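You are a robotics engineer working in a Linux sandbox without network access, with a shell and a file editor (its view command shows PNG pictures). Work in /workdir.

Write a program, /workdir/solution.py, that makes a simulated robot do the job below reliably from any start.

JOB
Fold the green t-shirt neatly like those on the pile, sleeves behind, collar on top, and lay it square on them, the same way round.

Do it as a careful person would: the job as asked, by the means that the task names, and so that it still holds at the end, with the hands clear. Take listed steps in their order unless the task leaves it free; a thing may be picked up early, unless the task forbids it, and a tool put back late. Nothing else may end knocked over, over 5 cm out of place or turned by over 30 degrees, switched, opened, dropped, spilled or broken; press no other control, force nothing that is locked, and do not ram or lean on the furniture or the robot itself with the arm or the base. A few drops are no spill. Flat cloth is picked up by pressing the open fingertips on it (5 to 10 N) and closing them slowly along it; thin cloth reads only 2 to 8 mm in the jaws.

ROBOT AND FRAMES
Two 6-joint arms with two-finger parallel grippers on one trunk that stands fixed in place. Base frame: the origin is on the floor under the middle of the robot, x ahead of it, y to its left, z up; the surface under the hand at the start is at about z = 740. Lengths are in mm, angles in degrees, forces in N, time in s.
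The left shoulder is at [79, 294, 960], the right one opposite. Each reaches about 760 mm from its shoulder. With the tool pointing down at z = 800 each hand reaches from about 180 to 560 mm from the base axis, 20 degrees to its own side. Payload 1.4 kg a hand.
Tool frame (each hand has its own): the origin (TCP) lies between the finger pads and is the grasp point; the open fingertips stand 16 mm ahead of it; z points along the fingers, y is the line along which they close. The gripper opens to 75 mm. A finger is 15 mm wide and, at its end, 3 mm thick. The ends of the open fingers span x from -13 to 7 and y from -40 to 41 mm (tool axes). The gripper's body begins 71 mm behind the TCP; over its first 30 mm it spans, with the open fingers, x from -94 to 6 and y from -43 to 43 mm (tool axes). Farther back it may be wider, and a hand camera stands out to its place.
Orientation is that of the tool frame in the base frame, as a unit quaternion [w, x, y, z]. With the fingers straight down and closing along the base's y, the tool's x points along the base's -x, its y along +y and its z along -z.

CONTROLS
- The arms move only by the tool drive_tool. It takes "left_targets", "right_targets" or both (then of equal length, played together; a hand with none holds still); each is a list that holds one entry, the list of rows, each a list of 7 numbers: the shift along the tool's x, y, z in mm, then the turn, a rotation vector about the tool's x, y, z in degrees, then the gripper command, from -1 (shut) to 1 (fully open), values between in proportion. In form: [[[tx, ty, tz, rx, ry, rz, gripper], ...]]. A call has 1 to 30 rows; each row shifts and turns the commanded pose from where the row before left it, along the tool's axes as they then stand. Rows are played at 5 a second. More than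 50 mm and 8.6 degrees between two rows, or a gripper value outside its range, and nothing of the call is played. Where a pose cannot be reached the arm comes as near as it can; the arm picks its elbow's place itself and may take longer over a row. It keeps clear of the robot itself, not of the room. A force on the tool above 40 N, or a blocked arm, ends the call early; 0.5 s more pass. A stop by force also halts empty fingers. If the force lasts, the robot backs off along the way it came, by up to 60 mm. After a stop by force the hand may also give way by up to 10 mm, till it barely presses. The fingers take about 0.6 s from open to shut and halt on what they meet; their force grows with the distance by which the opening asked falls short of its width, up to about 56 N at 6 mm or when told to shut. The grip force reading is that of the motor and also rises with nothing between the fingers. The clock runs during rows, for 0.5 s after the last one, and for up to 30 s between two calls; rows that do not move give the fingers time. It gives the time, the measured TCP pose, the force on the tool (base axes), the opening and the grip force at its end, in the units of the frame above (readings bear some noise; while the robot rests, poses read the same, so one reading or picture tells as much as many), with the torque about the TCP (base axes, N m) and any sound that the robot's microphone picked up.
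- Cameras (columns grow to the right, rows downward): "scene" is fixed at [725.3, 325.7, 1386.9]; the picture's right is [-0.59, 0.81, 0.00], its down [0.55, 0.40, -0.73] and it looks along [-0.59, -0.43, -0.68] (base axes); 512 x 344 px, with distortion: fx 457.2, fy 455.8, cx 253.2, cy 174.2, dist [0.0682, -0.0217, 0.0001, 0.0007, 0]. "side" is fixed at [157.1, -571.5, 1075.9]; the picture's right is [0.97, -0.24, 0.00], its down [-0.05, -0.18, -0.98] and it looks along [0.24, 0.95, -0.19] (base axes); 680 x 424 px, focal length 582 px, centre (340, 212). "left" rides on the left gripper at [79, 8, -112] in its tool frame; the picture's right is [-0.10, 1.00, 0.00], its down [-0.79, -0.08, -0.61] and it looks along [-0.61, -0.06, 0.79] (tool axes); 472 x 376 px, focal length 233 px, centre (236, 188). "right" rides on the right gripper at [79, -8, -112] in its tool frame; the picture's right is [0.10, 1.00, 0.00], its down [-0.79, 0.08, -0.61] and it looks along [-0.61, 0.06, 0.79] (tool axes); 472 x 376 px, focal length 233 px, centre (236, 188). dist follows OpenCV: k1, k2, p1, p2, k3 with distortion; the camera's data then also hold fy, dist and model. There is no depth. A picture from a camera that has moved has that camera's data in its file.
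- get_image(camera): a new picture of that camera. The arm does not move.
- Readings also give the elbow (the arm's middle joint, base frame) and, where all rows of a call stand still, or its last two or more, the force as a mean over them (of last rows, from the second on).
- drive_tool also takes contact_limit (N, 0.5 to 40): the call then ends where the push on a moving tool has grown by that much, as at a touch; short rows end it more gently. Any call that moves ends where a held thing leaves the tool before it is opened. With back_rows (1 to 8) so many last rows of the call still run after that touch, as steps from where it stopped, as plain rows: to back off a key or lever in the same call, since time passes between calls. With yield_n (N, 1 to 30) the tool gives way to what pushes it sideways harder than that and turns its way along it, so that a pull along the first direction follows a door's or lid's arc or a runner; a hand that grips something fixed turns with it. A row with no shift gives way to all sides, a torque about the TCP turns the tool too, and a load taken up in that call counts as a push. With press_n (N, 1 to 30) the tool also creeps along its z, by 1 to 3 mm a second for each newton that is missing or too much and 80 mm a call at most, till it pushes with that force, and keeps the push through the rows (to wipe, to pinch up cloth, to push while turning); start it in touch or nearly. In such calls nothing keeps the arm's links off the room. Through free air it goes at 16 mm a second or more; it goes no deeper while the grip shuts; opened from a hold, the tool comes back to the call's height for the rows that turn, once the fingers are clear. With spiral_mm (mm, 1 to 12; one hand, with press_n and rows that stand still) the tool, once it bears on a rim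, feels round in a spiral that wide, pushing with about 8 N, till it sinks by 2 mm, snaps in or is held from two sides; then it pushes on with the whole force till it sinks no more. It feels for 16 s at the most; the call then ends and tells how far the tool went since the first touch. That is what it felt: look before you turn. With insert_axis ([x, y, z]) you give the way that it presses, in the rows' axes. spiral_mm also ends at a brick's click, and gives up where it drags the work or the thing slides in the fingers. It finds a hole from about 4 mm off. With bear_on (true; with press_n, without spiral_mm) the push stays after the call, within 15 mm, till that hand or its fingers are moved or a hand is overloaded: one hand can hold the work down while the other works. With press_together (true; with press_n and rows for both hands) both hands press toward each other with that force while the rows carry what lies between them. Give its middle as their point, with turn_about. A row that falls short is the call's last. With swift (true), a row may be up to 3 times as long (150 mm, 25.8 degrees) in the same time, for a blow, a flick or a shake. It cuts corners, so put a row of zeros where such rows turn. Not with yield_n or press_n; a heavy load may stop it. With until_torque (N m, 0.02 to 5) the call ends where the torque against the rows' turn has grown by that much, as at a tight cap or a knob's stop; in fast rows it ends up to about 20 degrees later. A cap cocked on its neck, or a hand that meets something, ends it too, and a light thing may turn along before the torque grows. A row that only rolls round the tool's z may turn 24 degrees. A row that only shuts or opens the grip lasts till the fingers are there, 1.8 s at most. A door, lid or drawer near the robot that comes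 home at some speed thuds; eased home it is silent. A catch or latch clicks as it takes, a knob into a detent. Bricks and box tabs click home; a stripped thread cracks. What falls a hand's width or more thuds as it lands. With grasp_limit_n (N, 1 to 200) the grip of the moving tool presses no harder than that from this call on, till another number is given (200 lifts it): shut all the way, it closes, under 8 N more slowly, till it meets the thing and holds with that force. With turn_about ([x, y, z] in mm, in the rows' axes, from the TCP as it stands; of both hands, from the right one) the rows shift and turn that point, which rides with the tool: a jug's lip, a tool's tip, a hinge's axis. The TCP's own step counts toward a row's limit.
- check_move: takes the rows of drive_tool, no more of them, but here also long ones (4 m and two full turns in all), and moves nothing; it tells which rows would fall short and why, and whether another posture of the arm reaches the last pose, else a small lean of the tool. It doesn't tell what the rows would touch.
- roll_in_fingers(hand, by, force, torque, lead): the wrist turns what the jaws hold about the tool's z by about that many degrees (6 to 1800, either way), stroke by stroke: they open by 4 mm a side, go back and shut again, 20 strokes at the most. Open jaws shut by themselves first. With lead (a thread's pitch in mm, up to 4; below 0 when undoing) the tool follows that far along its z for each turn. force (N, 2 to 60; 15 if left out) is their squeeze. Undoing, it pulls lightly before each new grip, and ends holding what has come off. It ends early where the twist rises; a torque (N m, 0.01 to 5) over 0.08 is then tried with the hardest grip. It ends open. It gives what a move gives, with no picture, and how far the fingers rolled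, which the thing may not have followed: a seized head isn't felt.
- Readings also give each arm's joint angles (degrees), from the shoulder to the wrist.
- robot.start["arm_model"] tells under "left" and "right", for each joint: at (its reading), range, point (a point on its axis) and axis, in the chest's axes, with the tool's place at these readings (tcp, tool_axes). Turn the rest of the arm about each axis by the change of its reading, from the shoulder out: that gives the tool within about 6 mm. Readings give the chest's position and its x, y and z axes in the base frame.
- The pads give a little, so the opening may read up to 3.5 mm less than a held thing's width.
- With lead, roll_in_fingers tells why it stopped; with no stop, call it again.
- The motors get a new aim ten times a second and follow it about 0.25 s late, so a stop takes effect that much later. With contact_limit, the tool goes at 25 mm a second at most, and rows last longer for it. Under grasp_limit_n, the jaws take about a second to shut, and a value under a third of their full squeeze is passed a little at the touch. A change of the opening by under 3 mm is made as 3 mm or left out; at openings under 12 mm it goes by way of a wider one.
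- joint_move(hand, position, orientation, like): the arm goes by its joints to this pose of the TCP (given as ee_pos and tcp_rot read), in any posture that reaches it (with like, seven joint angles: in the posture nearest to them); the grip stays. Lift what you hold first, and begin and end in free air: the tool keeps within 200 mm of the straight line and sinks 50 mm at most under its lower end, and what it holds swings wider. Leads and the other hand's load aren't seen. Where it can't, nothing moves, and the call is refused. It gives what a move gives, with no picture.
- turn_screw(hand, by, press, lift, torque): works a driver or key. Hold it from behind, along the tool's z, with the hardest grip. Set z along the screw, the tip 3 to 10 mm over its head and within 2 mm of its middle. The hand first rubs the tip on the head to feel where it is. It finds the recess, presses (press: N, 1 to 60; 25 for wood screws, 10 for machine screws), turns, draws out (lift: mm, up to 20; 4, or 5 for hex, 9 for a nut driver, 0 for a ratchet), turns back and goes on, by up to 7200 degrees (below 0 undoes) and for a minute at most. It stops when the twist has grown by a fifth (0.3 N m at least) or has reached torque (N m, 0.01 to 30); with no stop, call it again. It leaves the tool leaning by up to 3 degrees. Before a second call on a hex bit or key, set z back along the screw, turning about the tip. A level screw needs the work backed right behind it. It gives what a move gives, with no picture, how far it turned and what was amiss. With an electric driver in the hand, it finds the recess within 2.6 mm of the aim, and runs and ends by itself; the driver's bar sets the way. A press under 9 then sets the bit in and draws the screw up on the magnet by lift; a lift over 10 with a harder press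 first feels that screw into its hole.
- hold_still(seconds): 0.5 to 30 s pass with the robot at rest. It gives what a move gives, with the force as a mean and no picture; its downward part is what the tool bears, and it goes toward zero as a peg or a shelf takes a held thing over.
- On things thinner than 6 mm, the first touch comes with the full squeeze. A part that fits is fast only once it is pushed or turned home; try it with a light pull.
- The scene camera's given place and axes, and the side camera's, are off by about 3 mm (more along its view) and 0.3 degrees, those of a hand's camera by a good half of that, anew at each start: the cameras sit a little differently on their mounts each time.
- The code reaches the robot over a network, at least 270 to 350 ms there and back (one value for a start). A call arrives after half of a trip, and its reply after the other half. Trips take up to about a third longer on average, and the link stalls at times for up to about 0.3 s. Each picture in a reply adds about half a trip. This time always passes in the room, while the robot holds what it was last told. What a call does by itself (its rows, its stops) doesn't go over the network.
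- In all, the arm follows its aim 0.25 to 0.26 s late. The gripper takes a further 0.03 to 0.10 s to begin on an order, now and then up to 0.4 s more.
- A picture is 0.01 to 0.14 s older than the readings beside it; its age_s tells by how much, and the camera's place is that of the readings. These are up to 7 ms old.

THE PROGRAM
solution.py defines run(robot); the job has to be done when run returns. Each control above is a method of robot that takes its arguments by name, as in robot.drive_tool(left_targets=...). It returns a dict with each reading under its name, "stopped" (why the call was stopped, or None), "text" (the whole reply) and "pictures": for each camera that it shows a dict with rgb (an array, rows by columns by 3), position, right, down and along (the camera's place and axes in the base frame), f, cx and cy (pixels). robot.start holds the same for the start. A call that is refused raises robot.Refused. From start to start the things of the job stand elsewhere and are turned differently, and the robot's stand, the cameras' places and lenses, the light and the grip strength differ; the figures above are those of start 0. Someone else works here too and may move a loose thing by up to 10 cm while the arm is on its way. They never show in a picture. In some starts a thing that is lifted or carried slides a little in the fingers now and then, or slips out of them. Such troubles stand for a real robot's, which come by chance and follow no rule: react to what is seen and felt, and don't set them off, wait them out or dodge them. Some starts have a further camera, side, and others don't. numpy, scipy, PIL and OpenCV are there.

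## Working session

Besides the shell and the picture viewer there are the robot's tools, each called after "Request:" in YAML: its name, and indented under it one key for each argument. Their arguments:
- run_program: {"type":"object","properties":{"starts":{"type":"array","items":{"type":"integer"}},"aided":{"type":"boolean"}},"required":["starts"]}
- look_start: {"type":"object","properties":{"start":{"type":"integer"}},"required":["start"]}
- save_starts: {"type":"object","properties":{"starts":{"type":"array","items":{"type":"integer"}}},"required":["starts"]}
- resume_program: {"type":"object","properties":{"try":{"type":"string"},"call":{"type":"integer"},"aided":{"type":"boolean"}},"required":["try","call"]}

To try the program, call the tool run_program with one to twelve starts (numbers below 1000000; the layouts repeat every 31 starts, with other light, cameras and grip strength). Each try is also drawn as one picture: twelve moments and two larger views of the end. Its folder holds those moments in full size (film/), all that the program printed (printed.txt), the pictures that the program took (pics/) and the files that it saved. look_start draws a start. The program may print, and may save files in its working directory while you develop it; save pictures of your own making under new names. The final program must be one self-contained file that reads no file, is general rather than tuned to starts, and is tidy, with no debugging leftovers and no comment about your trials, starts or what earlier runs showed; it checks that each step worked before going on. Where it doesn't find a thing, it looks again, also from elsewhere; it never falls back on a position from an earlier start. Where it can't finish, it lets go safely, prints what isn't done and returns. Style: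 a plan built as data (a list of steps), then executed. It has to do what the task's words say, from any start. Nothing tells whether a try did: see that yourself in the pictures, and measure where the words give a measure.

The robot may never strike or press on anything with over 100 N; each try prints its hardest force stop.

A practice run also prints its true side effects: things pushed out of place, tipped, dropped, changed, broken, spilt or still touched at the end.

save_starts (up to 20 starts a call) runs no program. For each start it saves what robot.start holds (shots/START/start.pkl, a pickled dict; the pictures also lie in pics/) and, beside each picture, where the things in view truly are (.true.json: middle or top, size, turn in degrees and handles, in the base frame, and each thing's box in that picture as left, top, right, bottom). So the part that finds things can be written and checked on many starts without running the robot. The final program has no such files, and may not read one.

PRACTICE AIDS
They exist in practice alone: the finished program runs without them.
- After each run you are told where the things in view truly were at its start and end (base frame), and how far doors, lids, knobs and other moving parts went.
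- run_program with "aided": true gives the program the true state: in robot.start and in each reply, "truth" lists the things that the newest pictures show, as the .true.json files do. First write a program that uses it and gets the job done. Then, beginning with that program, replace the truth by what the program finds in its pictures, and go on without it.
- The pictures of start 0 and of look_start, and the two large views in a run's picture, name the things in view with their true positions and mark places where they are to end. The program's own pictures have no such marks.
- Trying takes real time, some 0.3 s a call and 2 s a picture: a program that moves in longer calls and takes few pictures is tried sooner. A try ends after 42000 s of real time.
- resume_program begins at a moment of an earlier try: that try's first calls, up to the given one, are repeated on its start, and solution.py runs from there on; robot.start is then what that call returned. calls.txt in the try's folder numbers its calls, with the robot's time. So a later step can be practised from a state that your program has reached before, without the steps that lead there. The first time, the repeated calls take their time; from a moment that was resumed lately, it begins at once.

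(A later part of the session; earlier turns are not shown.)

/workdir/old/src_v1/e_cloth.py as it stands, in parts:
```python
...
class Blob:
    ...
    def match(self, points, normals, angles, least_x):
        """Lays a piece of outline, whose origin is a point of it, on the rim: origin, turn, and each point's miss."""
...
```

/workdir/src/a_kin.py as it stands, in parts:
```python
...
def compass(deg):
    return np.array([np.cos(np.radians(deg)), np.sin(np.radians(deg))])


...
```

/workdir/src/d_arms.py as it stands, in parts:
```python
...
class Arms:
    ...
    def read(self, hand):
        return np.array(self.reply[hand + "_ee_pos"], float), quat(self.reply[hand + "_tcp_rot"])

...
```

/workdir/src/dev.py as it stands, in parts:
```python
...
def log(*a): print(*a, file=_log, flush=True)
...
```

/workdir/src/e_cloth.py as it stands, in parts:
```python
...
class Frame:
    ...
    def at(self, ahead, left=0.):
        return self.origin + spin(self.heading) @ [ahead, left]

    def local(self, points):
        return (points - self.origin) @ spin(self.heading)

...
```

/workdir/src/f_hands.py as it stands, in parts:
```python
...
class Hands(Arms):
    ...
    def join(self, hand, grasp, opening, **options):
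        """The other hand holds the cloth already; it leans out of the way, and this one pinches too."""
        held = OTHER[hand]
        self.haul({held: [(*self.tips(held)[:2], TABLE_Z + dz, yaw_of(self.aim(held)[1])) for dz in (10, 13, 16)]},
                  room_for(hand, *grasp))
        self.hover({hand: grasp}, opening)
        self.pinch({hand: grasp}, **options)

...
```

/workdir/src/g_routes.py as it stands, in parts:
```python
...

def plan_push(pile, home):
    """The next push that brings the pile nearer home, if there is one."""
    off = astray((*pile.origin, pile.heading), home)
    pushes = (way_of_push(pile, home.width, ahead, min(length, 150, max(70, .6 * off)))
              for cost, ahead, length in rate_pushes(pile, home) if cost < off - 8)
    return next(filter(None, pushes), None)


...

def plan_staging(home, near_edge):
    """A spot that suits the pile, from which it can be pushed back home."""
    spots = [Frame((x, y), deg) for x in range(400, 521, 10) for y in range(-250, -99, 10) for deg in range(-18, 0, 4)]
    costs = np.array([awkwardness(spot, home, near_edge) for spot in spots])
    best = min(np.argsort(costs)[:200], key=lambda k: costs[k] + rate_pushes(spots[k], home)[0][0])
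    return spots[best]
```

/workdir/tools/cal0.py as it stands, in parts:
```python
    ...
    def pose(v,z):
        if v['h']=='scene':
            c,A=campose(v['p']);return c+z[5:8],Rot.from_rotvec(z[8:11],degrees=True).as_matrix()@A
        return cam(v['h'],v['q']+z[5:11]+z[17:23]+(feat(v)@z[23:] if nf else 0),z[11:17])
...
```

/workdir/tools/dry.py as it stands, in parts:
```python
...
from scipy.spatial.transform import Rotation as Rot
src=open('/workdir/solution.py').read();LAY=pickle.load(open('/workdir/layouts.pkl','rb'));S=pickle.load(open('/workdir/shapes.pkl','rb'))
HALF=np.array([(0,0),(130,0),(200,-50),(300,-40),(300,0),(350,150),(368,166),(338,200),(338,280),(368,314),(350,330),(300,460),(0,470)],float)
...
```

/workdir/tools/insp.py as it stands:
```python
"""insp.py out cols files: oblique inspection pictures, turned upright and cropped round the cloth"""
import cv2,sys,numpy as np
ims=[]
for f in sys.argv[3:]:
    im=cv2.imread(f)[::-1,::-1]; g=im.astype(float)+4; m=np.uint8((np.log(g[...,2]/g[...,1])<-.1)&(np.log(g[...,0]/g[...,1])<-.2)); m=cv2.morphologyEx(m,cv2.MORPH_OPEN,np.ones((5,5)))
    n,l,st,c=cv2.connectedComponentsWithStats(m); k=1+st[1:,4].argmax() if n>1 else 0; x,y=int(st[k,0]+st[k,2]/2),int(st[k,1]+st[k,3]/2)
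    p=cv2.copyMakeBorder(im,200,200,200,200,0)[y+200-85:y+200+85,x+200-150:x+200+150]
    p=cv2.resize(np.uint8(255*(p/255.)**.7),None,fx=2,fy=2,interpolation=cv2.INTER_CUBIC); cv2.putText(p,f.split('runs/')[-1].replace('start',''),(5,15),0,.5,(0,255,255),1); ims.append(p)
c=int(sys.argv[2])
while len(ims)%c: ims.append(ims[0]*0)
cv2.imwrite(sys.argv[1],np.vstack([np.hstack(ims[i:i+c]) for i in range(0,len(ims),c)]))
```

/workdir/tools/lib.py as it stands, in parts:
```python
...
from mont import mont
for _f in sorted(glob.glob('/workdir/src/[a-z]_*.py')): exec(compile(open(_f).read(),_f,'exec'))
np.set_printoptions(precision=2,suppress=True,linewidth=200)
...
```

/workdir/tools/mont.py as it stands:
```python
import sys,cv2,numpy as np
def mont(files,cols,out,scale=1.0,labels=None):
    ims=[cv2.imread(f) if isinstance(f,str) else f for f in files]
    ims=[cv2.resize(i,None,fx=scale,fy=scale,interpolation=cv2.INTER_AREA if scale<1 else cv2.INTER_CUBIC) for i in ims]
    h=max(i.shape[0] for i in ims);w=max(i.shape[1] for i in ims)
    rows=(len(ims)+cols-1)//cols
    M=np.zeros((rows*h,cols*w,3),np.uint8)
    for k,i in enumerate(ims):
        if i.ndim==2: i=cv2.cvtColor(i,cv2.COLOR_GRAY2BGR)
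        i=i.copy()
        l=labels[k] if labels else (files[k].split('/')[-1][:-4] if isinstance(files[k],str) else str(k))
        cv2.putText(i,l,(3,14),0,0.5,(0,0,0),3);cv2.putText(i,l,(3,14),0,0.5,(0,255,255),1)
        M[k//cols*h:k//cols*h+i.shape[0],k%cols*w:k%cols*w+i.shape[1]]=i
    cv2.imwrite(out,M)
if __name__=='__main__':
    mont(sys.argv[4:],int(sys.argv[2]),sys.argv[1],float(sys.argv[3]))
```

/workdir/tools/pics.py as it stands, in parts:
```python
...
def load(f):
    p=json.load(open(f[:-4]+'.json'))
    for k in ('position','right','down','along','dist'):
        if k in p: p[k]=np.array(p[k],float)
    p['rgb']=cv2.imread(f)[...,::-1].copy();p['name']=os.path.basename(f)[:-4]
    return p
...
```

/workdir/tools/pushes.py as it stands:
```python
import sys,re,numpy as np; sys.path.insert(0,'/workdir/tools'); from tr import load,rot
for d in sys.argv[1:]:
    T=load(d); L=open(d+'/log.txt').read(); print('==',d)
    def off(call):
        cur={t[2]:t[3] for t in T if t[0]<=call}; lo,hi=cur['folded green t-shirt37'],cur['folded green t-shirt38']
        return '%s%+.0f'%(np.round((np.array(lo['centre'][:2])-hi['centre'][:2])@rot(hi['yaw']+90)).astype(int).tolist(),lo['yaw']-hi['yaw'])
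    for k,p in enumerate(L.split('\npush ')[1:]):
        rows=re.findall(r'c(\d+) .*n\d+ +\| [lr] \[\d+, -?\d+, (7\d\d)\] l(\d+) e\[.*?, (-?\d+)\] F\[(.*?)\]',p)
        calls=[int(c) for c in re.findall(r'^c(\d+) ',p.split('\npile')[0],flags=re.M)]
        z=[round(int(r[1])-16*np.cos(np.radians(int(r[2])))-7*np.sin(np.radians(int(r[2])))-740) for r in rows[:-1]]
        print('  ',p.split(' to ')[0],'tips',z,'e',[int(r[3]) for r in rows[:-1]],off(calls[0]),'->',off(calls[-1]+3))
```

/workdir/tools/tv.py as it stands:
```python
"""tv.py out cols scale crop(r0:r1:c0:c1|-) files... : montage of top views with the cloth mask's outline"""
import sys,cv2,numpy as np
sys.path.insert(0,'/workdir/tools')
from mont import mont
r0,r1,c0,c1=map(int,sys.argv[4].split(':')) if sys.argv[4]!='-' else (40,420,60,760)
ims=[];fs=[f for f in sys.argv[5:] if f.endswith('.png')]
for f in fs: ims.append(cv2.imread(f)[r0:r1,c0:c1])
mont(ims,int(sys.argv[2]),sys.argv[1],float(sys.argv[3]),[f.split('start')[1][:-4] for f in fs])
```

View /workdir/v/a.png

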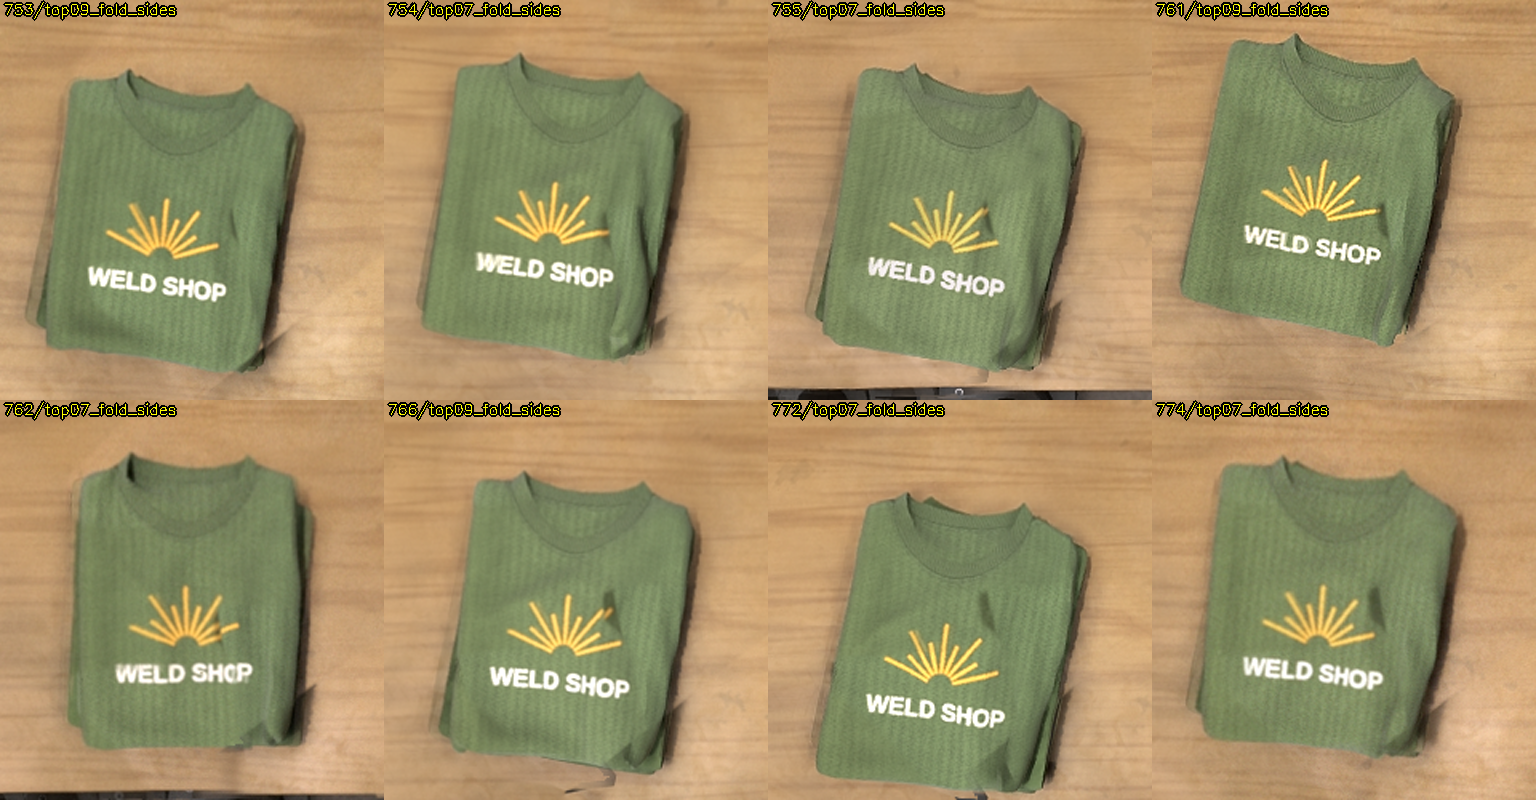

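```bash
cd /workdir && python3 tools/insp.py v/b.png 4 runs/048*/insp_a_L.png; grep CHECKPOINT runs/048_start754/log.txt runs/048_start755/log.txt runs/048_start761/log.txt | grep 'CHECKPOINT [78]'; grep -B3 -A3 'out of reach' runs/048_start754/log.txt runs/048_start762/log.txt | cut -c19-330; python3 tools/pushes.py runs/048*
```

```text
runs/048_start754/log.txt:CHECKPOINT 7 call 207 wall 1624
runs/048_start754/log.txt:CHECKPOINT 8 call 251 wall 2673
runs/048_start755/log.txt:CHECKPOINT 7 call 208 wall 1511
runs/048_start755/log.txt:CHECKPOINT 8 call 250 wall 2414
runs/048_start761/log.txt:CHECKPOINT 7 call 255 wall 1556
runs/048_start761/log.txt:CHECKPOINT 8 call 297 wall 2528
log.txt-c348 496s r14 n3      | r [613, -204, 775] l35 e[2, 12, 3] F[-9, -3, 3] g7.4
log.txt-c349 498s r16 n3      | r [637, -232, 774] l35 e[8, 15, 10] F[-10, -2, 3] g7.4
log.txt-c350 499s r17 n3      | r [654, -264, 774] l36 e[12, 17, 16] F[-15, -2, 4] g7.4
log.txt:c351 500s r7 n2 ['right hand out of reach, approached as far as the arm can: row 1 (row 1: the arm is stretched; short by 4.0 mm and 1.0 degrees)']     | r [658, -263, 776] l37 e[35, -27, 13] F[-3, 0, 3] g7.4
log.txt-c352 502s r17 n4      | r [647, -229, 855] l41 e[-9, -4, -37] F[-8, -4, 0] g7.8
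log.txt:c353 506s r2 n14 ['right hand out of reach, approached as far as the arm can: row 14 (row 14: joint 4 at its end (1 is at the shoulder); short by 19.']     | r [312, -462, 1034] l2 e[22, 4, 0] F[4, -3, 2] g75.0
log.txt-c355 508s r1 n3     
log.txt-c357 511s r1 n5     
log.txt-c360 513s r1 n3     

log.txt-c348 458s r7 n2      | r [622, -257, 773] l34 e[6, 9, 7] F[-3, 1, 1] g7.9
log.txt-c349 459s r12 n2      | r [630, -269, 772] l35 e[10, 11, 14] F[-8, 0, 4] g7.9
log.txt-c350 460s r17 n2      | r [633, -283, 772] l36 e[11, 12, 19] F[-14, -3, 6] g7.9
log.txt:c351 461s r7 n2 ["right hand out of reach, approached as far as the arm can: row 1 (row 1: the arm can't take that pose from this posture; short by "]     | r [638, -282, 773] l37 e[27, -28, 14] F[-7, -4, 5] g7.7
log.txt-c352 463s r2 n4      | r [634, -240, 868] l40 e[-7, 3, -24] F[-8, -5, 0] g8.1
log.txt-c353 466s r2 n13      | r [293, -462, 1028] l8 e[3, 0, -5] F[0, 1, 0] g75.1
log.txt:c355 468s r1 n4 ['right hand out of reach, approached as far as the arm can: row 4 (row 4: joint 4 at its end (1 is at the shoulder); short by 37.0 ']    
log.txt-c357 471s r1 n5     
log.txt-c360 473s r1 n3     
log.txt-c363 476s r1 n3     
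== runs/048_start753
   left 1.0 e -20 tips [18, 12, 11, 15, 17, 19, 21] e [7, 1, 6, 15, 21, 23, 25] [4, 3]-3 -> [3, 11]-3
   right -0.8 e 110 tips [20, 5, 9, 19, 18, 18, 18] e [8, -7, -5, 8, 13, 20, 22] [3, 11]-3 -> [0, 15]+1
   right 1.0 e -90 tips [20, 9, 8, 8, 10, 9, 9] e [6, -5, -5, -7, -5, -5, -5] [0, 15]+1 -> [1, 21]+1
== runs/048_start754
   left 1.0 e -40 tips [16, 12, 11, 13, 15, 16, 17] e [5, 1, 5, 12, 19, 20, 21] [4, 2]-3 -> [4, 17]-3
   right -0.8 e 120 tips [18, 4, 7, 18, 17] e [6, -8, -8, 3, 10] [4, 17]-3 -> [1, 21]+6
   right -0.8 e 0 tips [23, 12, 14, 14, 14, 14, 14] e [10, -2, 4, 10, 15, 16, 16] [1, 21]+6 -> [0, 22]+6
   right 1.0 e -20 tips [25, 13, 13, 13, 13, 13, 14] e [11, -1, 4, 8, 13, 15, 15] [0, 22]+6 -> [1, 20]+6
== runs/048_start755
   left 1.0 e -10 tips [20, 15, 10, 14, 15, 17, 18] e [9, 4, 5, 13, 19, 21, 22] [3, 5]-3 -> [4, 1]-1
   right -0.8 e 0 tips [19, 7, 11, 8, 7, 9, 8] e [5, -7, -4, -5, -5, -4, -4] [4, 1]-1 -> [5, 4]-1
   right 1.0 e 50 tips [20, 7, 10, 18, 18, 18, 18] e [6, -7, -6, 3, 10, 17, 20] [5, 4]-1 -> [3, 7]+0
   right 1.0 e -30 tips [20, 10, 8, 8, 8, 9, 9] e [6, -4, -5, -6, -6, -6, -6] [3, 7]+0 -> [4, 9]+0
== runs/048_start761
   left 1.0 e -60 tips [18, 14, 9, 11, 12, 15, 16] e [7, 3, 4, 9, 15, 18, 19] [3, 6]-3 -> [3, 11]-4
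   right -0.8 e 110 tips [19, 4, 6, 19, 19, 19] e [7, -8, -9, 4, 10, 17] [3, 11]-4 -> [0, 24]+2
   right -0.8 e 80 tips [15, 5, 7, 16, 16, 15] e [3, -7, -7, 3, 9, 16] [0, 24]+2 -> [3, 13]+3
   right -0.8 e -70 tips [18, 5, 10, 9, 8, 9, 10] e [5, -8, -6, -6, -6, -5, -4] [3, 13]+3 -> [-1, 20]+2
== runs/048_start762
   left 1.0 e -40 tips [18, 13, 7, 7, 7, 7, 8] e [7, 2, 3, 4, 5, 6, 7] [7, -25]-1 -> [1, -3]-4
   right -0.8 e 120 tips [19, 6, 4, 14, 16, 15, 16] e [8, -6, -9, -1, 7, 14, 20] [1, -3]-4 -> [-1, 1]+3
   right -0.8 e 70 tips [17, 4, 5, 16, 16, 15] e [5, -8, -9, 0, 7, 14] [-1, 1]+3 -> [-9, 13]+3
   right 1.0 e -120 tips [15, 5, 9, 6, 14, 13, 14] e [1, -9, -8, -10, -5, 0, 6] [-9, 13]+3 -> [-1, 7]+2
== runs/048_start766
   left 1.0 e 0 tips [21, 16, 11, 15, 17, 17] e [10, 4, 7, 16, 21, 21] [4, 3]-3 -> [4, 3]-2
   right -0.8 e 40 tips [18, 4, 10, 13, 14, 14, 15] e [6, -8, -4, 2, 9, 16, 18] [4, 3]-2 -> [-3, 11]-3
   right -0.8 e -50 tips [17, 7, 9, 8, 7, 9, 8] e [4, -7, -6, -5, -7, -6, -6] [-3, 11]-3 -> [4, -3]-3
   right 1.0 e 50 tips [18, 5, 11, 11, 13, 13, 14] e [4, -9, -6, -4, 0, 5, 10] [4, -3]-3 -> [2, 4]-2
== runs/048_start772
   left 1.0 e -20 tips [19, 15, 9, 14, 16, 19, 21] e [8, 3, 5, 13, 20, 23, 25] [3, 5]-2 -> [4, 6]-1
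   right 1.0 e 30 tips [21, 5, 11, 14, 15, 15, 15] e [8, -9, -6, -2, 4, 11, 17] [4, 6]-1 -> [4, 10]+0
   right 1.0 e -10 tips [19, 8, 10, 13, 13, 14, 14] e [5, -6, -5, 0, 4, 9, 15] [4, 10]+0 -> [4, 7]+0
   right 1.0 e 30 tips [19, 8, 9, 11, 16, 16, 16] e [5, -5, -5, -3, 4, 11, 17] [4, 7]+0 -> [4, 9]+0
== runs/048_start774
   left 1.0 e -10 tips [20, 14, 9, 12, 12, 15, 18] e [9, 3, 5, 11, 16, 18, 21] [4, 2]-2 -> [5, 6]-2
   right -0.8 e 30 tips [20, 5, 12, 14, 16, 17, 17] e [7, -8, -5, 1, 8, 17, 19] [5, 6]-2 -> [-2, 18]-1
   right -0.8 e -40 tips [21, 5, 12, 14, 15, 15, 15] e [7, -8, -4, 2, 9, 15, 17] [-2, 18]-1 -> [4, 8]-1
   right 1.0 e 0 tips [21, 6, 12, 14, 14, 14, 15] e [8, -8, -4, 1, 6, 11, 16] [4, 8]-1 -> [4, 5]-2
```

View /workdir/v/b.png

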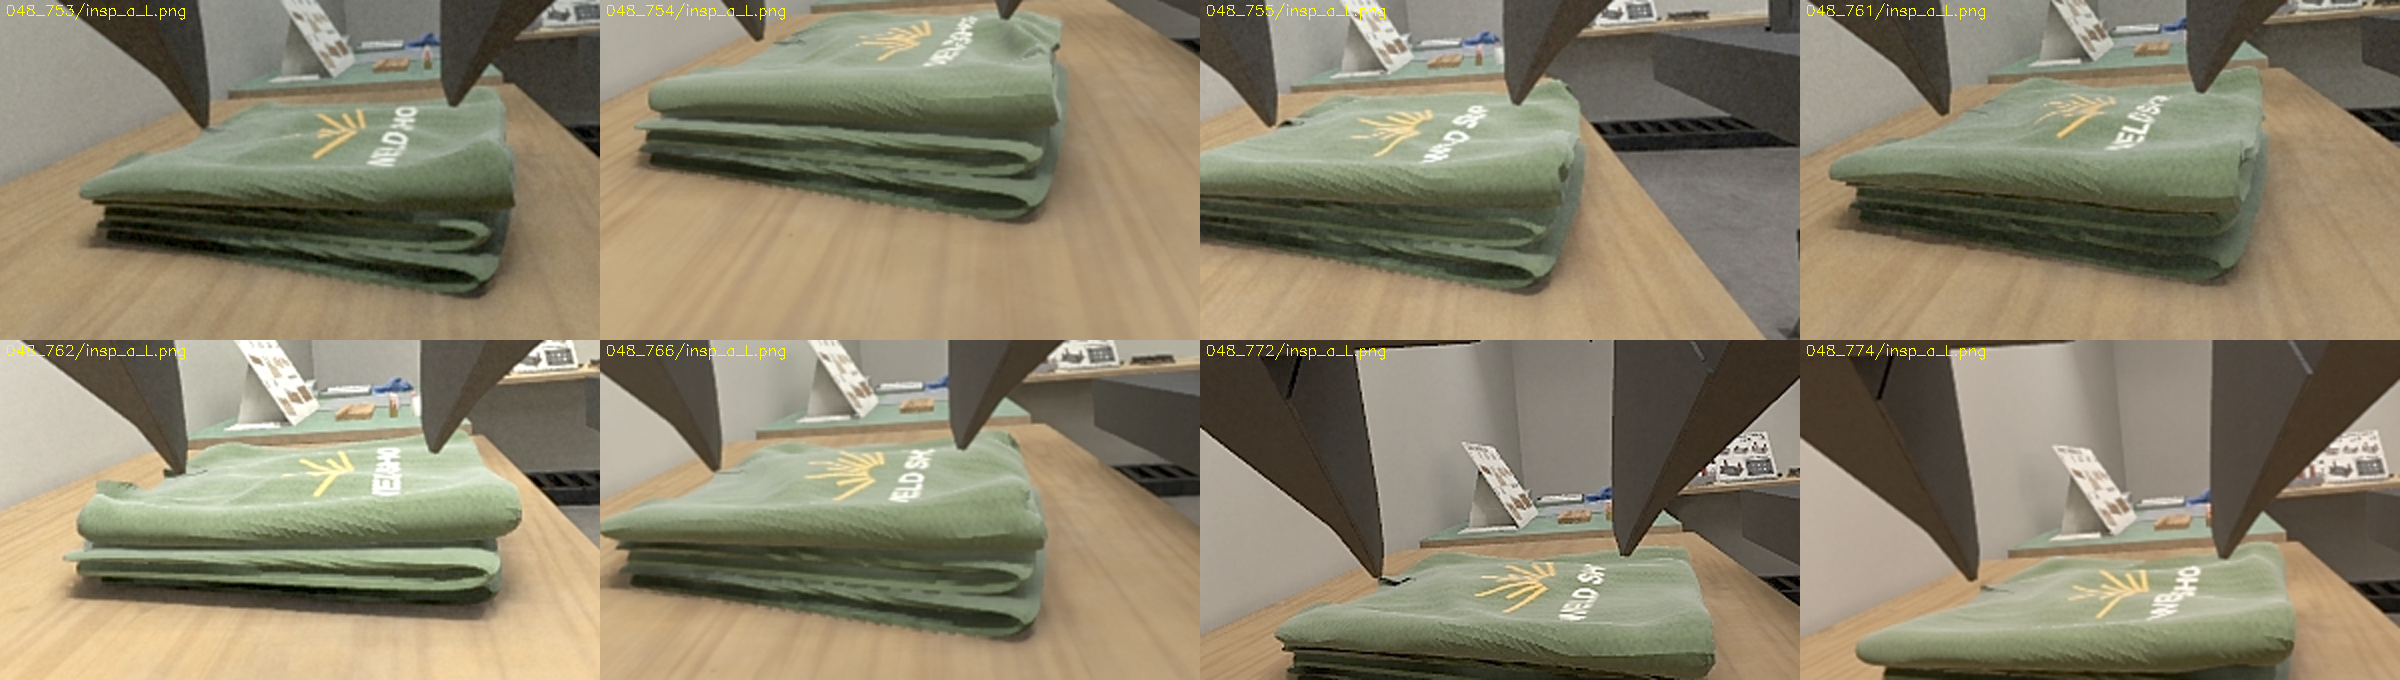

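```bash
cd /workdir && for s in 753 754 755 761 762 766 772 774; do echo $s $(awk '/== smooth/,0' runs/048_start$s/log.txt | grep '^pile' | uniq | sed 's/pile//; s/neck.*//' | tr '\n' '|'); done; python3 tools/tv.py v/a.png 4 1.5 110:360:500:770 $(for d in runs/048*; do ls $d/top*_return_pile.png | tail -1; done); ls runs/048_start753/film
```

```text
753 [468, -189] -8 L351 W280 | [468, -188] -8 L351 W279 | [483, -331] 5 L351 W280 | [481, -365] -14 L347 W283 | [480, -441] 10 L349 W284 |
754 [482, -205] -10 L348 W296 | [483, -205] -10 L347 W295 | [506, -349] 11 L348 W305 | [510, -384] -10 L347 W320 | [502, -463] -12 L346 W322 | [500, -507] -11 L347 W321 |
755 [468, -206] -10 L351 W282 | [469, -331] -4 L350 W282 | [459, -486] -0 L349 W284 | [458, -533] -7 L349 W288 | [454, -609] 2 L349 W293 |
761 [509, -190] -11 L350 W290 | [535, -294] 16 L348 W289 | [542, -316] 4 L349 W291 | [537, -357] -8 L349 W292 | [543, -423] 15 L352 W298 |
762 [488, -214] -2 L359 W285 | [488, -214] -2 L359 W284 | [517, -332] 17 L360 W284 | [532, -373] -5 L362 W291 | [523, -412] -20 L360 W289 | [519, -455] 2 L362 W294 |
766 [468, -212] -9 L351 W277 | [467, -301] -8 L352 W275 | [453, -364] -25 L351 W276 | [439, -429] -6 L351 W281 | [434, -458] -10 L351 W277 |
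772 [439, -211] -11 L358 W282 | [444, -348] -2 L355 W276 | [438, -459] -12 L355 W278 | [443, -528] -4 L355 W282 | [441, -576] -8 L355 W285 |
774 [483, -196] -7 L350 W291 | [490, -323] -1 L351 W290 | [485, -410] -19 L349 W294 | [485, -491] -8 L349 W292 | [490, -541] -4 L350 W294 |
00_0s.png
01_35s.png
02_56s.png
03_90s.png
04_128s.png
05_161s.png
06_217s.png
07_258s.png
08_361s.png
09_447s.png
10_497s.png
11_558s.png
```

View /workdir/v/a.png

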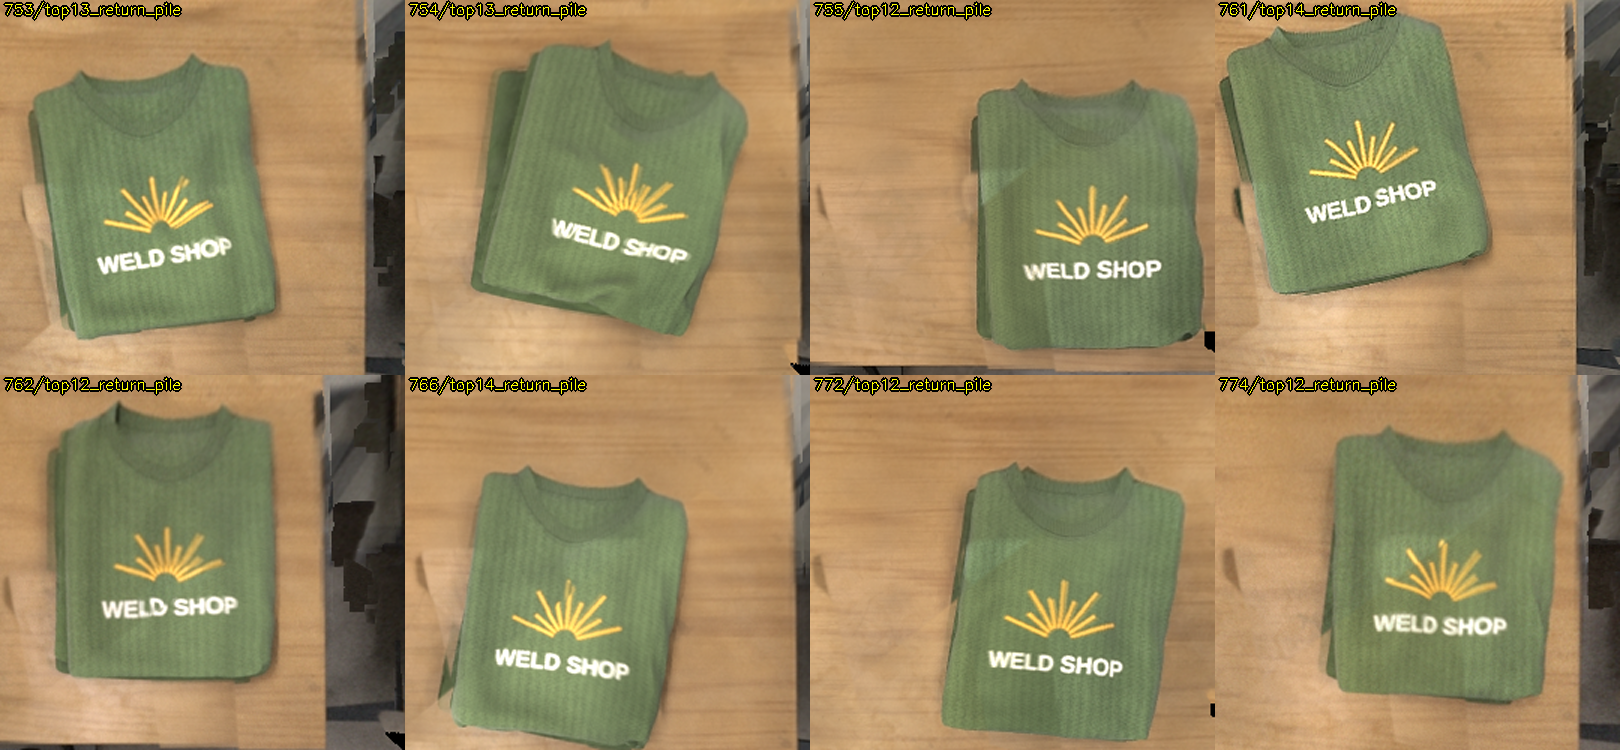

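View /workdir/runs/048_start753/film.png

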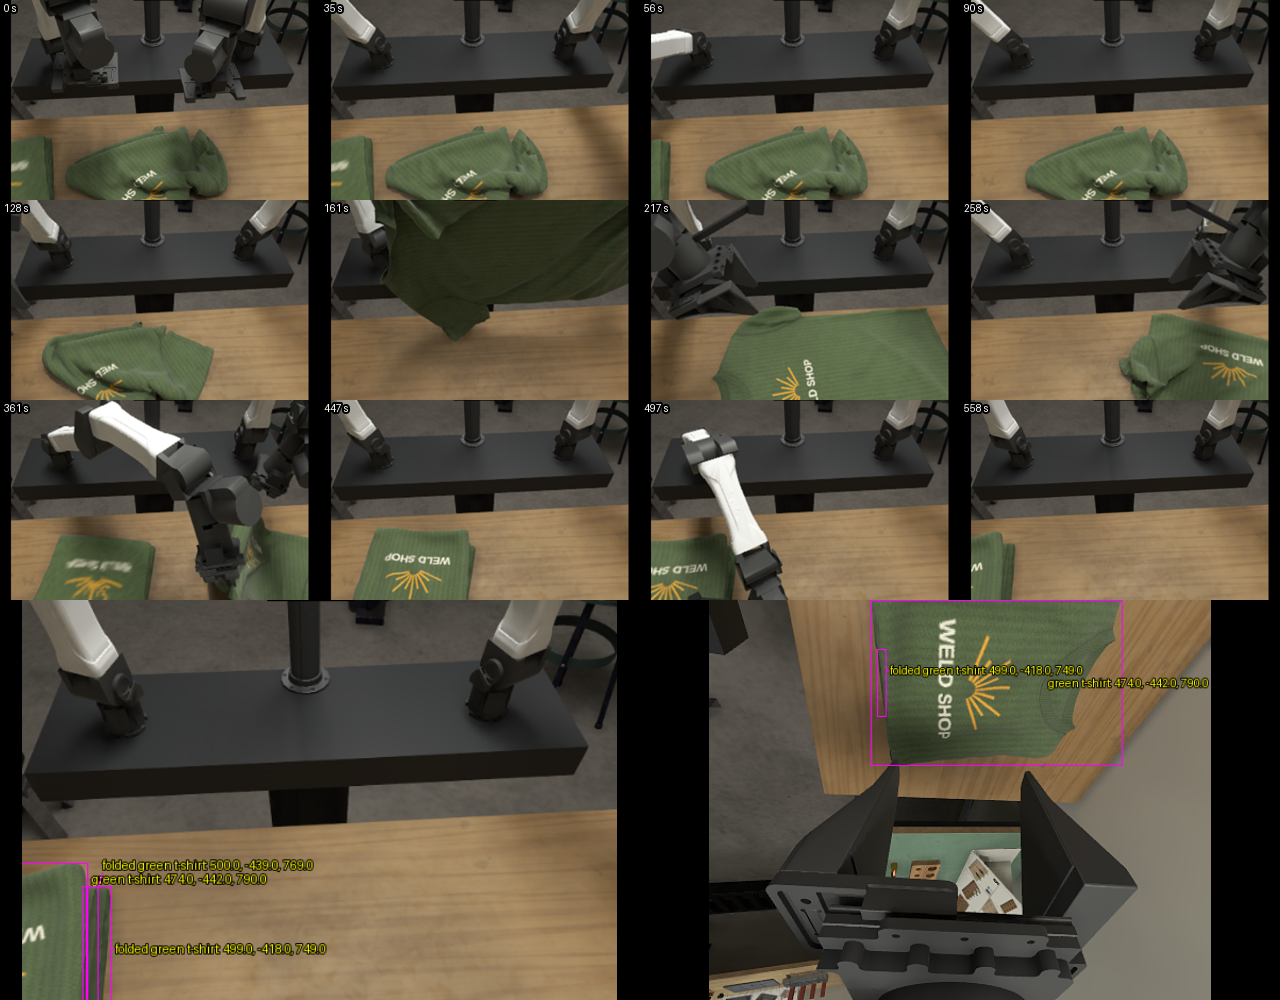

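```bash
cd /workdir && cat > tools/pushfit.py <<'EOF'
"""planned against real pushes"""
import sys,re,numpy as np
R=[]
for d in sys.argv[1:]:
    L=open(d+'/log.txt').read(); 
    if '== return_pile' not in L: continue
    L=L[L.index('== return_pile'):].split('\n'); last=None; pend=None
    for l in L:
        m=re.match(r'pile \[(\d+), (-?\d+)\] (\S+)',l)
        if m:
            p=np.array([float(x) for x in m.groups()])
            if pend: R.append((d[-3:],*pend,last,p)); pend=None
            last=p
        m=re.match(r'push (\w+) (\S+) e (\S+) to \[(\d+), (-?\d+)\] (\S+) home (.*)',l)
        if m: pend=(m[1][0]+('o' if m[2]=='1.0' else 's'),float(m[3]),np.array([float(m[i]) for i in(4,5,6)]),m[7])
for r in sorted(R,key=lambda r:(r[1],r[2])):
    s,k,e,to,home,a,b=r; mid=np.radians((a[2]+b[2])/2); v=(b-a)[:2]; along=v@[np.cos(mid),np.sin(mid)]; far=v@[np.sin(mid),-np.cos(mid)]
    print(s,k,'e%5d'%e,'from',a.astype(int),'len %3d/%3d'%(far,np.linalg.norm((to-a)[:2])),'turn %+3d/%+3d'%(b[2]-a[2],to[2]-a[2]),'drift %+3d'%along,'e_eff %4d'%(-np.radians(b[2]-a[2])*135**2/far),'home',home)
EOF
python3 tools/pushfit.py runs/045* runs/048*
```

```text
761 lo e  -60 from [ 509 -190  -11] len 105/116 turn +27/+22 drift +21 e_eff  -81 home [529, -422] 10
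756 lo e  -50 from [ 501 -194  -12] len 103/111 turn +22/+18 drift +22 e_eff  -67 home [483, -416] -18
754 lo e  -40 from [ 483 -205  -10] len 144/143 turn +21/+18 drift +21 e_eff  -46 home [486, -494] -8
762 lo e  -40 from [ 488 -214   -2] len 120/123 turn +19/+15 drift +13 e_eff  -50 home [516, -457] 4
748 lo e  -20 from [ 444 -183  -10] len 148/150 turn +11/ +9 drift +20 e_eff  -23 home [437, -473] 10
753 lo e  -20 from [ 468 -188   -8] len 142/148 turn +13/ +9 drift +18 e_eff  -29 home [466, -433] 14
772 lo e  -20 from [ 439 -211  -11] len 135/150 turn  +9/ +9 drift +20 e_eff  -21 home [415, -592] -2
744 lo e  -10 from [ 503 -201   -7] len  79/ 89 turn  +5/ +3 drift +14 e_eff  -20 home [492, -439] 6
745 lo e  -10 from [ 444 -164  -10] len 148/149 turn  +6/ +5 drift +16 e_eff  -12 home [414, -486] 2
746 lo e  -10 from [ 460 -203   -9] len 103/ 99 turn  +5/ +3 drift +13 e_eff  -15 home [439, -368] -8
755 lo e  -10 from [ 468 -206  -10] len 123/131 turn  +6/ +4 drift +16 e_eff  -15 home [448, -605] 1
774 lo e  -10 from [ 483 -196   -7] len 126/130 turn  +6/ +4 drift +15 e_eff  -15 home [464, -546] -3
766 lo e    0 from [ 468 -212   -9] len  88/ 93 turn  +1/ +0 drift +12 e_eff   -3 home [427, -460] -11
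749 ls e   10 from [ 504 -190   -5] len 113/112 turn  -6/ -4 drift  +9 e_eff   16 home [464, -443] -11
750 ls e   10 from [ 497 -209   -8] len 101/ 94 turn -11/ -3 drift  +3 e_eff   34 home [435, -555] -5
748 ro e -120 from [ 443 -397  -22] len  57/ 70 turn +21/+26 drift +31 e_eff -115 home [437, -473] 10
762 ro e -120 from [ 523 -412  -20] len  43/ 47 turn +22/+19 drift  +2 e_eff -162 home [516, -457] 4
753 ro e  -90 from [ 481 -365  -14] len  75/ 70 turn +24/+20 drift  +1 e_eff -100 home [466, -433] 14
745 ro e  -80 from [ 427 -380  -24] len  54/ 69 turn +16/+18 drift +19 e_eff  -93 home [414, -486] 2
752 ro e  -80 from [ 449 -353  -18] len  84/ 97 turn +27/+25 drift +15 e_eff -102 home [457, -510] 18
744 ro e  -60 from [ 507 -403   -4] len  29/ 32 turn  +8/ +6 drift  +5 e_eff  -87 home [492, -439] 6
745 ro e  -40 from [ 431 -438   -8] len  43/ 48 turn  +7/ +7 drift +12 e_eff  -51 home [414, -486] 2
755 ro e  -30 from [ 458 -533   -7] len  76/ 70 turn  +9/ +6 drift  +0 e_eff  -37 home [448, -605] 1
754 ro e  -20 from [ 502 -463  -12] len  43/ 32 turn  +1/ +2 drift  +6 e_eff   -7 home [486, -494] -8
752 ro e  -10 from [ 458 -438    9] len  88/ 70 turn +10/ +2 drift +16 e_eff  -35 home [457, -510] 18
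772 ro e  -10 from [ 438 -459  -12] len  67/ 81 turn  +8/ +3 drift +14 e_eff  -37 home [415, -592] -2
750 ro e    0 from [ 442 -471   -5] len  75/ 70 turn  +4/ +0 drift +11 e_eff  -16 home [435, -555] -5
774 ro e    0 from [ 485 -491   -8] len  49/ 55 turn  +4/ +0 drift +10 e_eff  -25 home [464, -546] -3
772 ro e   30 from [ 444 -348   -2] len 110/124 turn -10/-11 drift  +7 e_eff   28 home [415, -592] -2
772 ro e   30 from [ 443 -528   -4] len  47/ 64 turn  -4/ -6 drift  +3 e_eff   26 home [415, -592] -2
755 ro e   50 from [ 459 -486    0] len  46/ 60 turn  -7/-10 drift  +1 e_eff   47 home [448, -605] 1
766 ro e   50 from [ 439 -429   -6] len  29/ 32 turn  -4/ -5 drift  +0 e_eff   43 home [427, -460] -11
744 rs e  -90 from [ 500 -345  -20] len  55/ 69 turn +16/+20 drift +18 e_eff  -92 home [492, -439] 6
761 rs e  -70 from [ 537 -357   -8] len  66/ 64 turn +23/+14 drift  +1 e_eff -110 home [529, -422] 10
766 rs e  -50 from [ 453 -364  -25] len  66/ 69 turn +19/+11 drift  +3 e_eff  -91 home [427, -460] -11
774 rs e  -40 from [ 485 -410  -19] len  78/ 83 turn +11/+11 drift +18 e_eff  -44 home [464, -546] -3
750 rs e  -20 from [ 477 -309  -19] len 165/149 turn +14/ +9 drift  +0 e_eff  -26 home [435, -555] -5
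749 rs e  -10 from [ 473 -403  -13] len  55/ 40 turn  +4/ +1 drift  -2 e_eff  -22 home [464, -443] -11
754 rs e    0 from [ 510 -384  -10] len  79/ 70 turn  -2/ +0 drift  +7 e_eff    8 home [486, -494] -8
755 rs e    0 from [ 469 -331   -4] len 155/150 turn  +4/ +0 drift  -4 e_eff   -8 home [448, -605] 1
749 rs e   10 from [ 498 -304  -11] len 102/ 85 turn  -2/ -2 drift  -3 e_eff    6 home [464, -443] -11
752 rs e   10 from [ 462 -221   -3] len 132/144 turn -15/ -5 drift +11 e_eff   36 home [457, -510] 18
774 rs e   30 from [ 490 -323   -1] len  86/111 turn -18/-10 drift +10 e_eff   66 home [464, -546] -3
746 rs e   40 from [ 462 -307   -4] len  58/ 63 turn -12/ -8 drift  -2 e_eff   65 home [439, -368] -8
756 rs e   40 from [ 522 -337   -8] len  90/ 69 turn -14/ -9 drift  -4 e_eff   49 home [483, -416] -18
766 rs e   40 from [ 467 -301   -8] len  64/ 84 turn -17/-11 drift  +4 e_eff   83 home [427, -460] -11
744 rs e   50 from [ 511 -281   -2] len  64/ 79 turn -18/-12 drift  +1 e_eff   88 home [492, -439] 6
745 rs e   50 from [ 442 -313   -4] len  68/ 87 turn -20/-14 drift  +1 e_eff   92 home [414, -486] 2
762 rs e   70 from [ 532 -373   -5] len  40/ 44 turn -15/-10 drift  +0 e_eff  119 home [516, -457] 4
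748 rs e   80 from [ 453 -333    1] len  64/ 71 turn -23/-18 drift  +1 e_eff  112 home [437, -473] 10
761 rs e   80 from [ 542 -316    4] len  41/ 45 turn -12/-12 drift  -3 e_eff   92 home [529, -422] 10
756 rs e  100 from [ 522 -298   10] len  38/ 48 turn -18/-15 drift  +0 e_eff  146 home [483, -416] -18
753 rs e  110 from [ 483 -331    5] len  34/ 52 turn -19/-18 drift  +0 e_eff  177 home [466, -433] 14
761 rs e  110 from [ 535 -294   16] len  22/ 39 turn -12/-14 drift  +3 e_eff  166 home [529, -422] 10
754 rs e  120 from [ 506 -349   11] len  35/ 54 turn -21/-21 drift  +3 e_eff  190 home [486, -494] -8
762 rs e  120 from [ 517 -332   17] len  42/ 55 turn -22/-21 drift +10 e_eff  165 home [516, -457] 4
```

```bash
cd /workdir && cat > tools/pushsim.py <<'EOF'
import pickle,numpy as np,sys
src=''.join(open('/workdir/src/'+f).read() for f in ('a_kin.py','c_eyes.py','d_arms.py','e_cloth.py','f_hands.py','g_routes.py'))
LAY=pickle.load(open('/workdir/layouts.pkl','rb'));LAY[19]['pile'][:]=[373,-344,1]
def trial(name,*subs,reps=3,show=False):
    s=src
    for a,b in subs: assert a in s,a; s=s.replace(a,b)
    G={};exec(s,G);F=G['Frame'];rng=np.random.default_rng(1);N=lambda s:rng.normal(0,s);R=[];E=[]
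    for n,L in LAY.items():
        home=F(L['pile'][:2],L['pile'][2]);home.width,home.length=276,347
        st=G['plan_staging'](home,L['table'][0])
        for _ in range(reps):
            p=F(st.origin+[8+N(11),-3+N(7)],st.heading+1.5+N(2.5));es=[]
            for k in range(10):
                push=G['plan_push'](p,home)
                if not push: break
                h,o,w=push;e=w[0][0].local(w[0][1][:2])[0];l=np.linalg.norm(w[-1][0].origin-p.origin);k=h[0]+'so'[o>0];es.append((k,round(e),round(l)))
                ee,ll,dr={'lo':(1.25*e-3+N(4),l-4+N(5),12+.15*abs(e)+N(2)),'ls':(1.25*e+12+N(9),l+3+N(5),6),'ro':(1.05*e-13+N(11),l-5+N(10),9+N(8)),'rs':(1.45*e+10+N(16),l-.13*e-2+N(12),3+N(5))}[k]
                b=-np.degrees(ee*ll/135**2);p=F(F(p.origin,p.heading+b/2).at(dr,-ll),p.heading+b);E.append(e)
            R.append([np.linalg.norm(p.origin-home.origin),abs(p.heading-home.heading),len(es),*(p.origin-home.origin)])
        if show: print(n,home.origin.round(),round(home.heading),st.origin,np.round(R[-1]),es)
    R=np.array(R);E=np.array(E);print(name,'dist mean %.0f p95 %.0f max %.0f'%(R[:,0].mean(),np.percentile(R[:,0],95),R[:,0].max()),'xy',R[:,3:].mean(0).round(),'turn mean %.1f max %.0f'%(R[:,1].mean(),R[:,1].max()),'pushes %.1f'%R[:,2].mean(),'e>=60: %.2f e<=-70: %.2f per run'%((E>55).sum()/len(R),(E<-65).sum()/len(R)),flush=True)
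if __name__=='__main__': trial('now',show=True)
EOF
cat > /tmp/t1.py <<'EOF'
import sys; sys.path.insert(0,'/workdir/tools')
from pushsim import trial
G=('GYRATION = 135.','GYRATION = 120.')
D=('compass(pose[2] + bend / 2 - 90)','compass(pose[2] + bend / 2 - 85)')
P=('length / 3e5','length / 7e4')
R=('np.arange(-120, 121, 10.)','np.arange(-100, 71, 10.)')
if sys.argv[1]=='a':
    trial('now'); trial('G D',G,D)
else:
    trial('G D P',G,D,P); trial('G D P R',G,D,P,R)
EOF
(python3 /tmp/t1.py a & python3 /tmp/t1.py b; wait)
```

```text
now dist mean 24 p95 46 max 60 xy [20. -0.] turn mean 4.4 max 28 pushes 3.7 e>=60: 0.68 e<=-70: 0.63 per run
G D P dist mean 17 p95 35 max 51 xy [7. 4.] turn mean 4.4 max 27 pushes 3.6 e>=60: 0.13 e<=-70: 0.19 per run
G D P R dist mean 17 p95 35 max 51 xy [7. 4.] turn mean 4.5 max 27 pushes 3.6 e>=60: 0.13 e<=-70: 0.18 per run
G D dist mean 17 p95 35 max 82 xy [7. 2.] turn mean 3.8 max 19 pushes 3.8 e>=60: 0.34 e<=-70: 0.41 per run
```

```bash
cd /workdir && cat > /tmp/t1.py <<'EOF'
import sys; sys.path.insert(0,'/workdir/tools')
from pushsim import trial
G=('GYRATION = 135.','GYRATION = 120.')
D=('compass(pose[2] + bend / 2 - 90)','compass(pose[2] + bend / 2 - 85)')
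D2=('compass(pose[2] + bend / 2 - 90)','compass(pose[2] + bend / 2 - 83)')
P=('length / 3e5','length / 7e4')
P2=('length / 3e5','length / 1.2e5')
if sys.argv[1]=='a':
    trial('G D2 P2',G,D2,P2,show=True,reps=6)
else:
    trial('G D2 P',G,D2,P,reps=6)
EOF
(python3 /tmp/t1.py a & python3 /tmp/t1.py b > /tmp/o.txt; wait; cat /tmp/o.txt)
```

```text
0 [ 493. -439.] 6 [ 470. -200.] [ 14.   3.   5.   8. -11.] [('lo', -20, 110), ('rs', 10, 72), ('ro', -60, 70), ('ro', -40, 16), ('ro', -30, 24)]
1 [ 410. -487.] 2 [ 440. -200.] [10.  2.  4.  8.  7.] [('lo', 20, 72), ('rs', 20, 108), ('ro', -120, 55), ('ro', -20, 70)]
2 [ 441. -371.] -8 [ 450. -180.] [10.  6.  2. -1. 10.] [('lo', 0, 117), ('rs', 0, 70)]
3 [ 420. -440.] 13 [ 440. -210.] [7. 7. 4. 4. 6.] [('ls', 40, 56), ('ls', 10, 52), ('ro', -80, 70), ('ro', -120, 32)]
4 [ 433. -474.] 9 [ 440. -180.] [13.  3.  4. -8. 10.] [('lo', 20, 74), ('ls', 10, 84), ('ro', -50, 80), ('ro', -60, 64)]
5 [ 467. -442.] -11 [ 480. -200.] [ 24.  14.   3. -15.  19.] [('ls', 20, 75), ('ls', 0, 38), ('rs', -10, 74)]
6 [ 438. -549.] -8 [ 460. -190.] [14.  4.  5. 13. -7.] [('lo', 10, 75), ('ls', 20, 56), ('rs', 0, 143), ('ro', -10, 70), ('ro', 30, 32)]
7 [ 470. -484.] 7 [ 450. -180.] [13.  2.  3.  7. 11.] [('lo', -10, 150), ('ro', -10, 93), ('ro', 10, 70)]
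8 [ 457. -507.] 15 [ 440. -200.] [13.  0.  4. 11.  7.] [('lo', 0, 131), ('ro', -30, 109), ('ro', -50, 70), ('ro', -20, 16)]
9 [ 465. -433.] 14 [ 440. -190.] [ 1.  1.  3. -1. -1.] [('ls', 10, 112), ('ro', -120, 59), ('ro', -60, 56)]
10 [ 484. -494.] -8 [ 470. -200.] [18.  3.  3. 17. -6.] [('lo', -20, 136), ('ro', 20, 86), ('ro', 50, 64)]
11 [ 461. -612.] 1 [ 450. -200.] [12.  5.  5. 12.  0.] [('lo', -10, 112), ('rs', -10, 150), ('ro', -70, 91), ('ro', 30, 70), ('ro', 40, 32)]
12 [ 485. -416.] -18 [ 480. -200.] [ 20.   4.   3. -15.  12.] [('lo', 0, 112), ('rs', 20, 72), ('rs', 20, 56)]
13 [ 485. -453.] 14 [ 450. -190.] [11.  0.  3. 11. -3.] [('lo', 0, 112), ('ro', -30, 90), ('ro', 20, 40)]
14 [ 396. -424.] -18 [ 440. -180.] [ 1.  1.  5. -1. -1.] [('ls', 40, 45), ('ls', 20, 37), ('ls', 0, 50), ('rs', 0, 70), ('rs', -60, 40)]
15 [ 454. -407.] 11 [ 440. -210.] [ 2.  1.  3. -2.  1.] [('ls', 10, 92), ('lo', -100, 69), ('ro', -80, 24)]
16 [ 439. -606.] 19 [ 450. -180.] [ 29.   8.   5. -29.   1.] [('ls', 20, 112), ('rs', -20, 148), ('ro', -50, 104), ('ro', -60, 44), ('ro', 0, 32)]
17 [ 532. -421.] 9 [ 470. -200.] [29.  1.  3. 26. 12.] [('lo', -20, 145), ('ro', 0, 70), ('ro', 30, 24)]
19 [ 373. -344.] 1 [ 440. -180.] [30. 14.  3. 29. -6.] [('ls', 70, 42), ('ls', 20, 52), ('lo', -70, 64)]
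20 [ 446. -497.] -4 [ 440. -210.] [ 24.   5.   3. -24.  -2.] [('lo', 0, 131), ('ro', 0, 91), ('ro', -40, 48)]
18 [ 512. -459.] 4 [ 470. -200.] [11.  3.  3. 10.  6.] [('lo', -10, 109), ('ro', -10, 86), ('ro', 40, 56)]
21 [ 461. -454.] -5 [ 470. -190.] [17.  1.  3.  9. 14.] [('ls', 10, 119), ('lo', -70, 72), ('ro', 20, 70)]
22 [ 427. -459.] -11 [ 440. -210.] [ 4.  3.  3. -2.  4.] [('lo', 0, 112), ('ro', 0, 79), ('ro', 20, 40)]
23 [ 547. -419.] 10 [ 480. -190.] [19.  1.  3. 11. 16.] [('lo', -30, 112), ('ro', 0, 70), ('ro', 10, 56)]
24 [ 425. -394.] -17 [ 450. -190.] [ 16.   3.   3. -14.  -8.] [('lo', 0, 100), ('rs', 20, 70), ('rs', -40, 40)]
25 [ 447. -454.] 6 [ 440. -190.] [14.  2.  4. -9. 11.] [('ls', 20, 102), ('lo', -80, 83), ('ro', -10, 70), ('ro', -50, 24)]
26 [ 447. -633.] 0 [ 450. -180.] [ 11.  11.   6. -11.   4.] [('lo', 0, 94), ('rs', 10, 150), ('ro', -50, 107), ('ro', -110, 37), ('ro', -10, 70), ('ro', 80, 24)]
27 [ 508. -446.] -12 [ 480. -210.] [ 29.   3.   3. -23.  18.] [('lo', -30, 112), ('rs', 20, 75), ('rs', -10, 64)]
28 [ 416. -592.] -2 [ 450. -210.] [14.  5.  4. -8. 11.] [('ls', 10, 94), ('rs', -10, 150), ('ro', -80, 72), ('ro', 20, 70)]
29 [ 426. -433.] -12 [ 440. -200.] [ 11.   2.   3. -10.  -4.] [('ls', 30, 70), ('rs', 10, 98), ('rs', -10, 70)]
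30 [ 461. -547.] -3 [ 450. -210.] [ 6.  4.  4. -5.  3.] [('lo', -10, 150), ('ro', -20, 96), ('ro', 20, 70), ('ro', 30, 32)]
G D2 P2 dist mean 16 p95 33 max 68 xy [2. 3.] turn mean 4.0 max 24 pushes 3.7 e>=60: 0.15 e<=-70: 0.28 per run
G D2 P dist mean 17 p95 32 max 68 xy [3. 4.] turn mean 4.2 max 27 pushes 3.7 e>=60: 0.16 e<=-70: 0.22 per run
```

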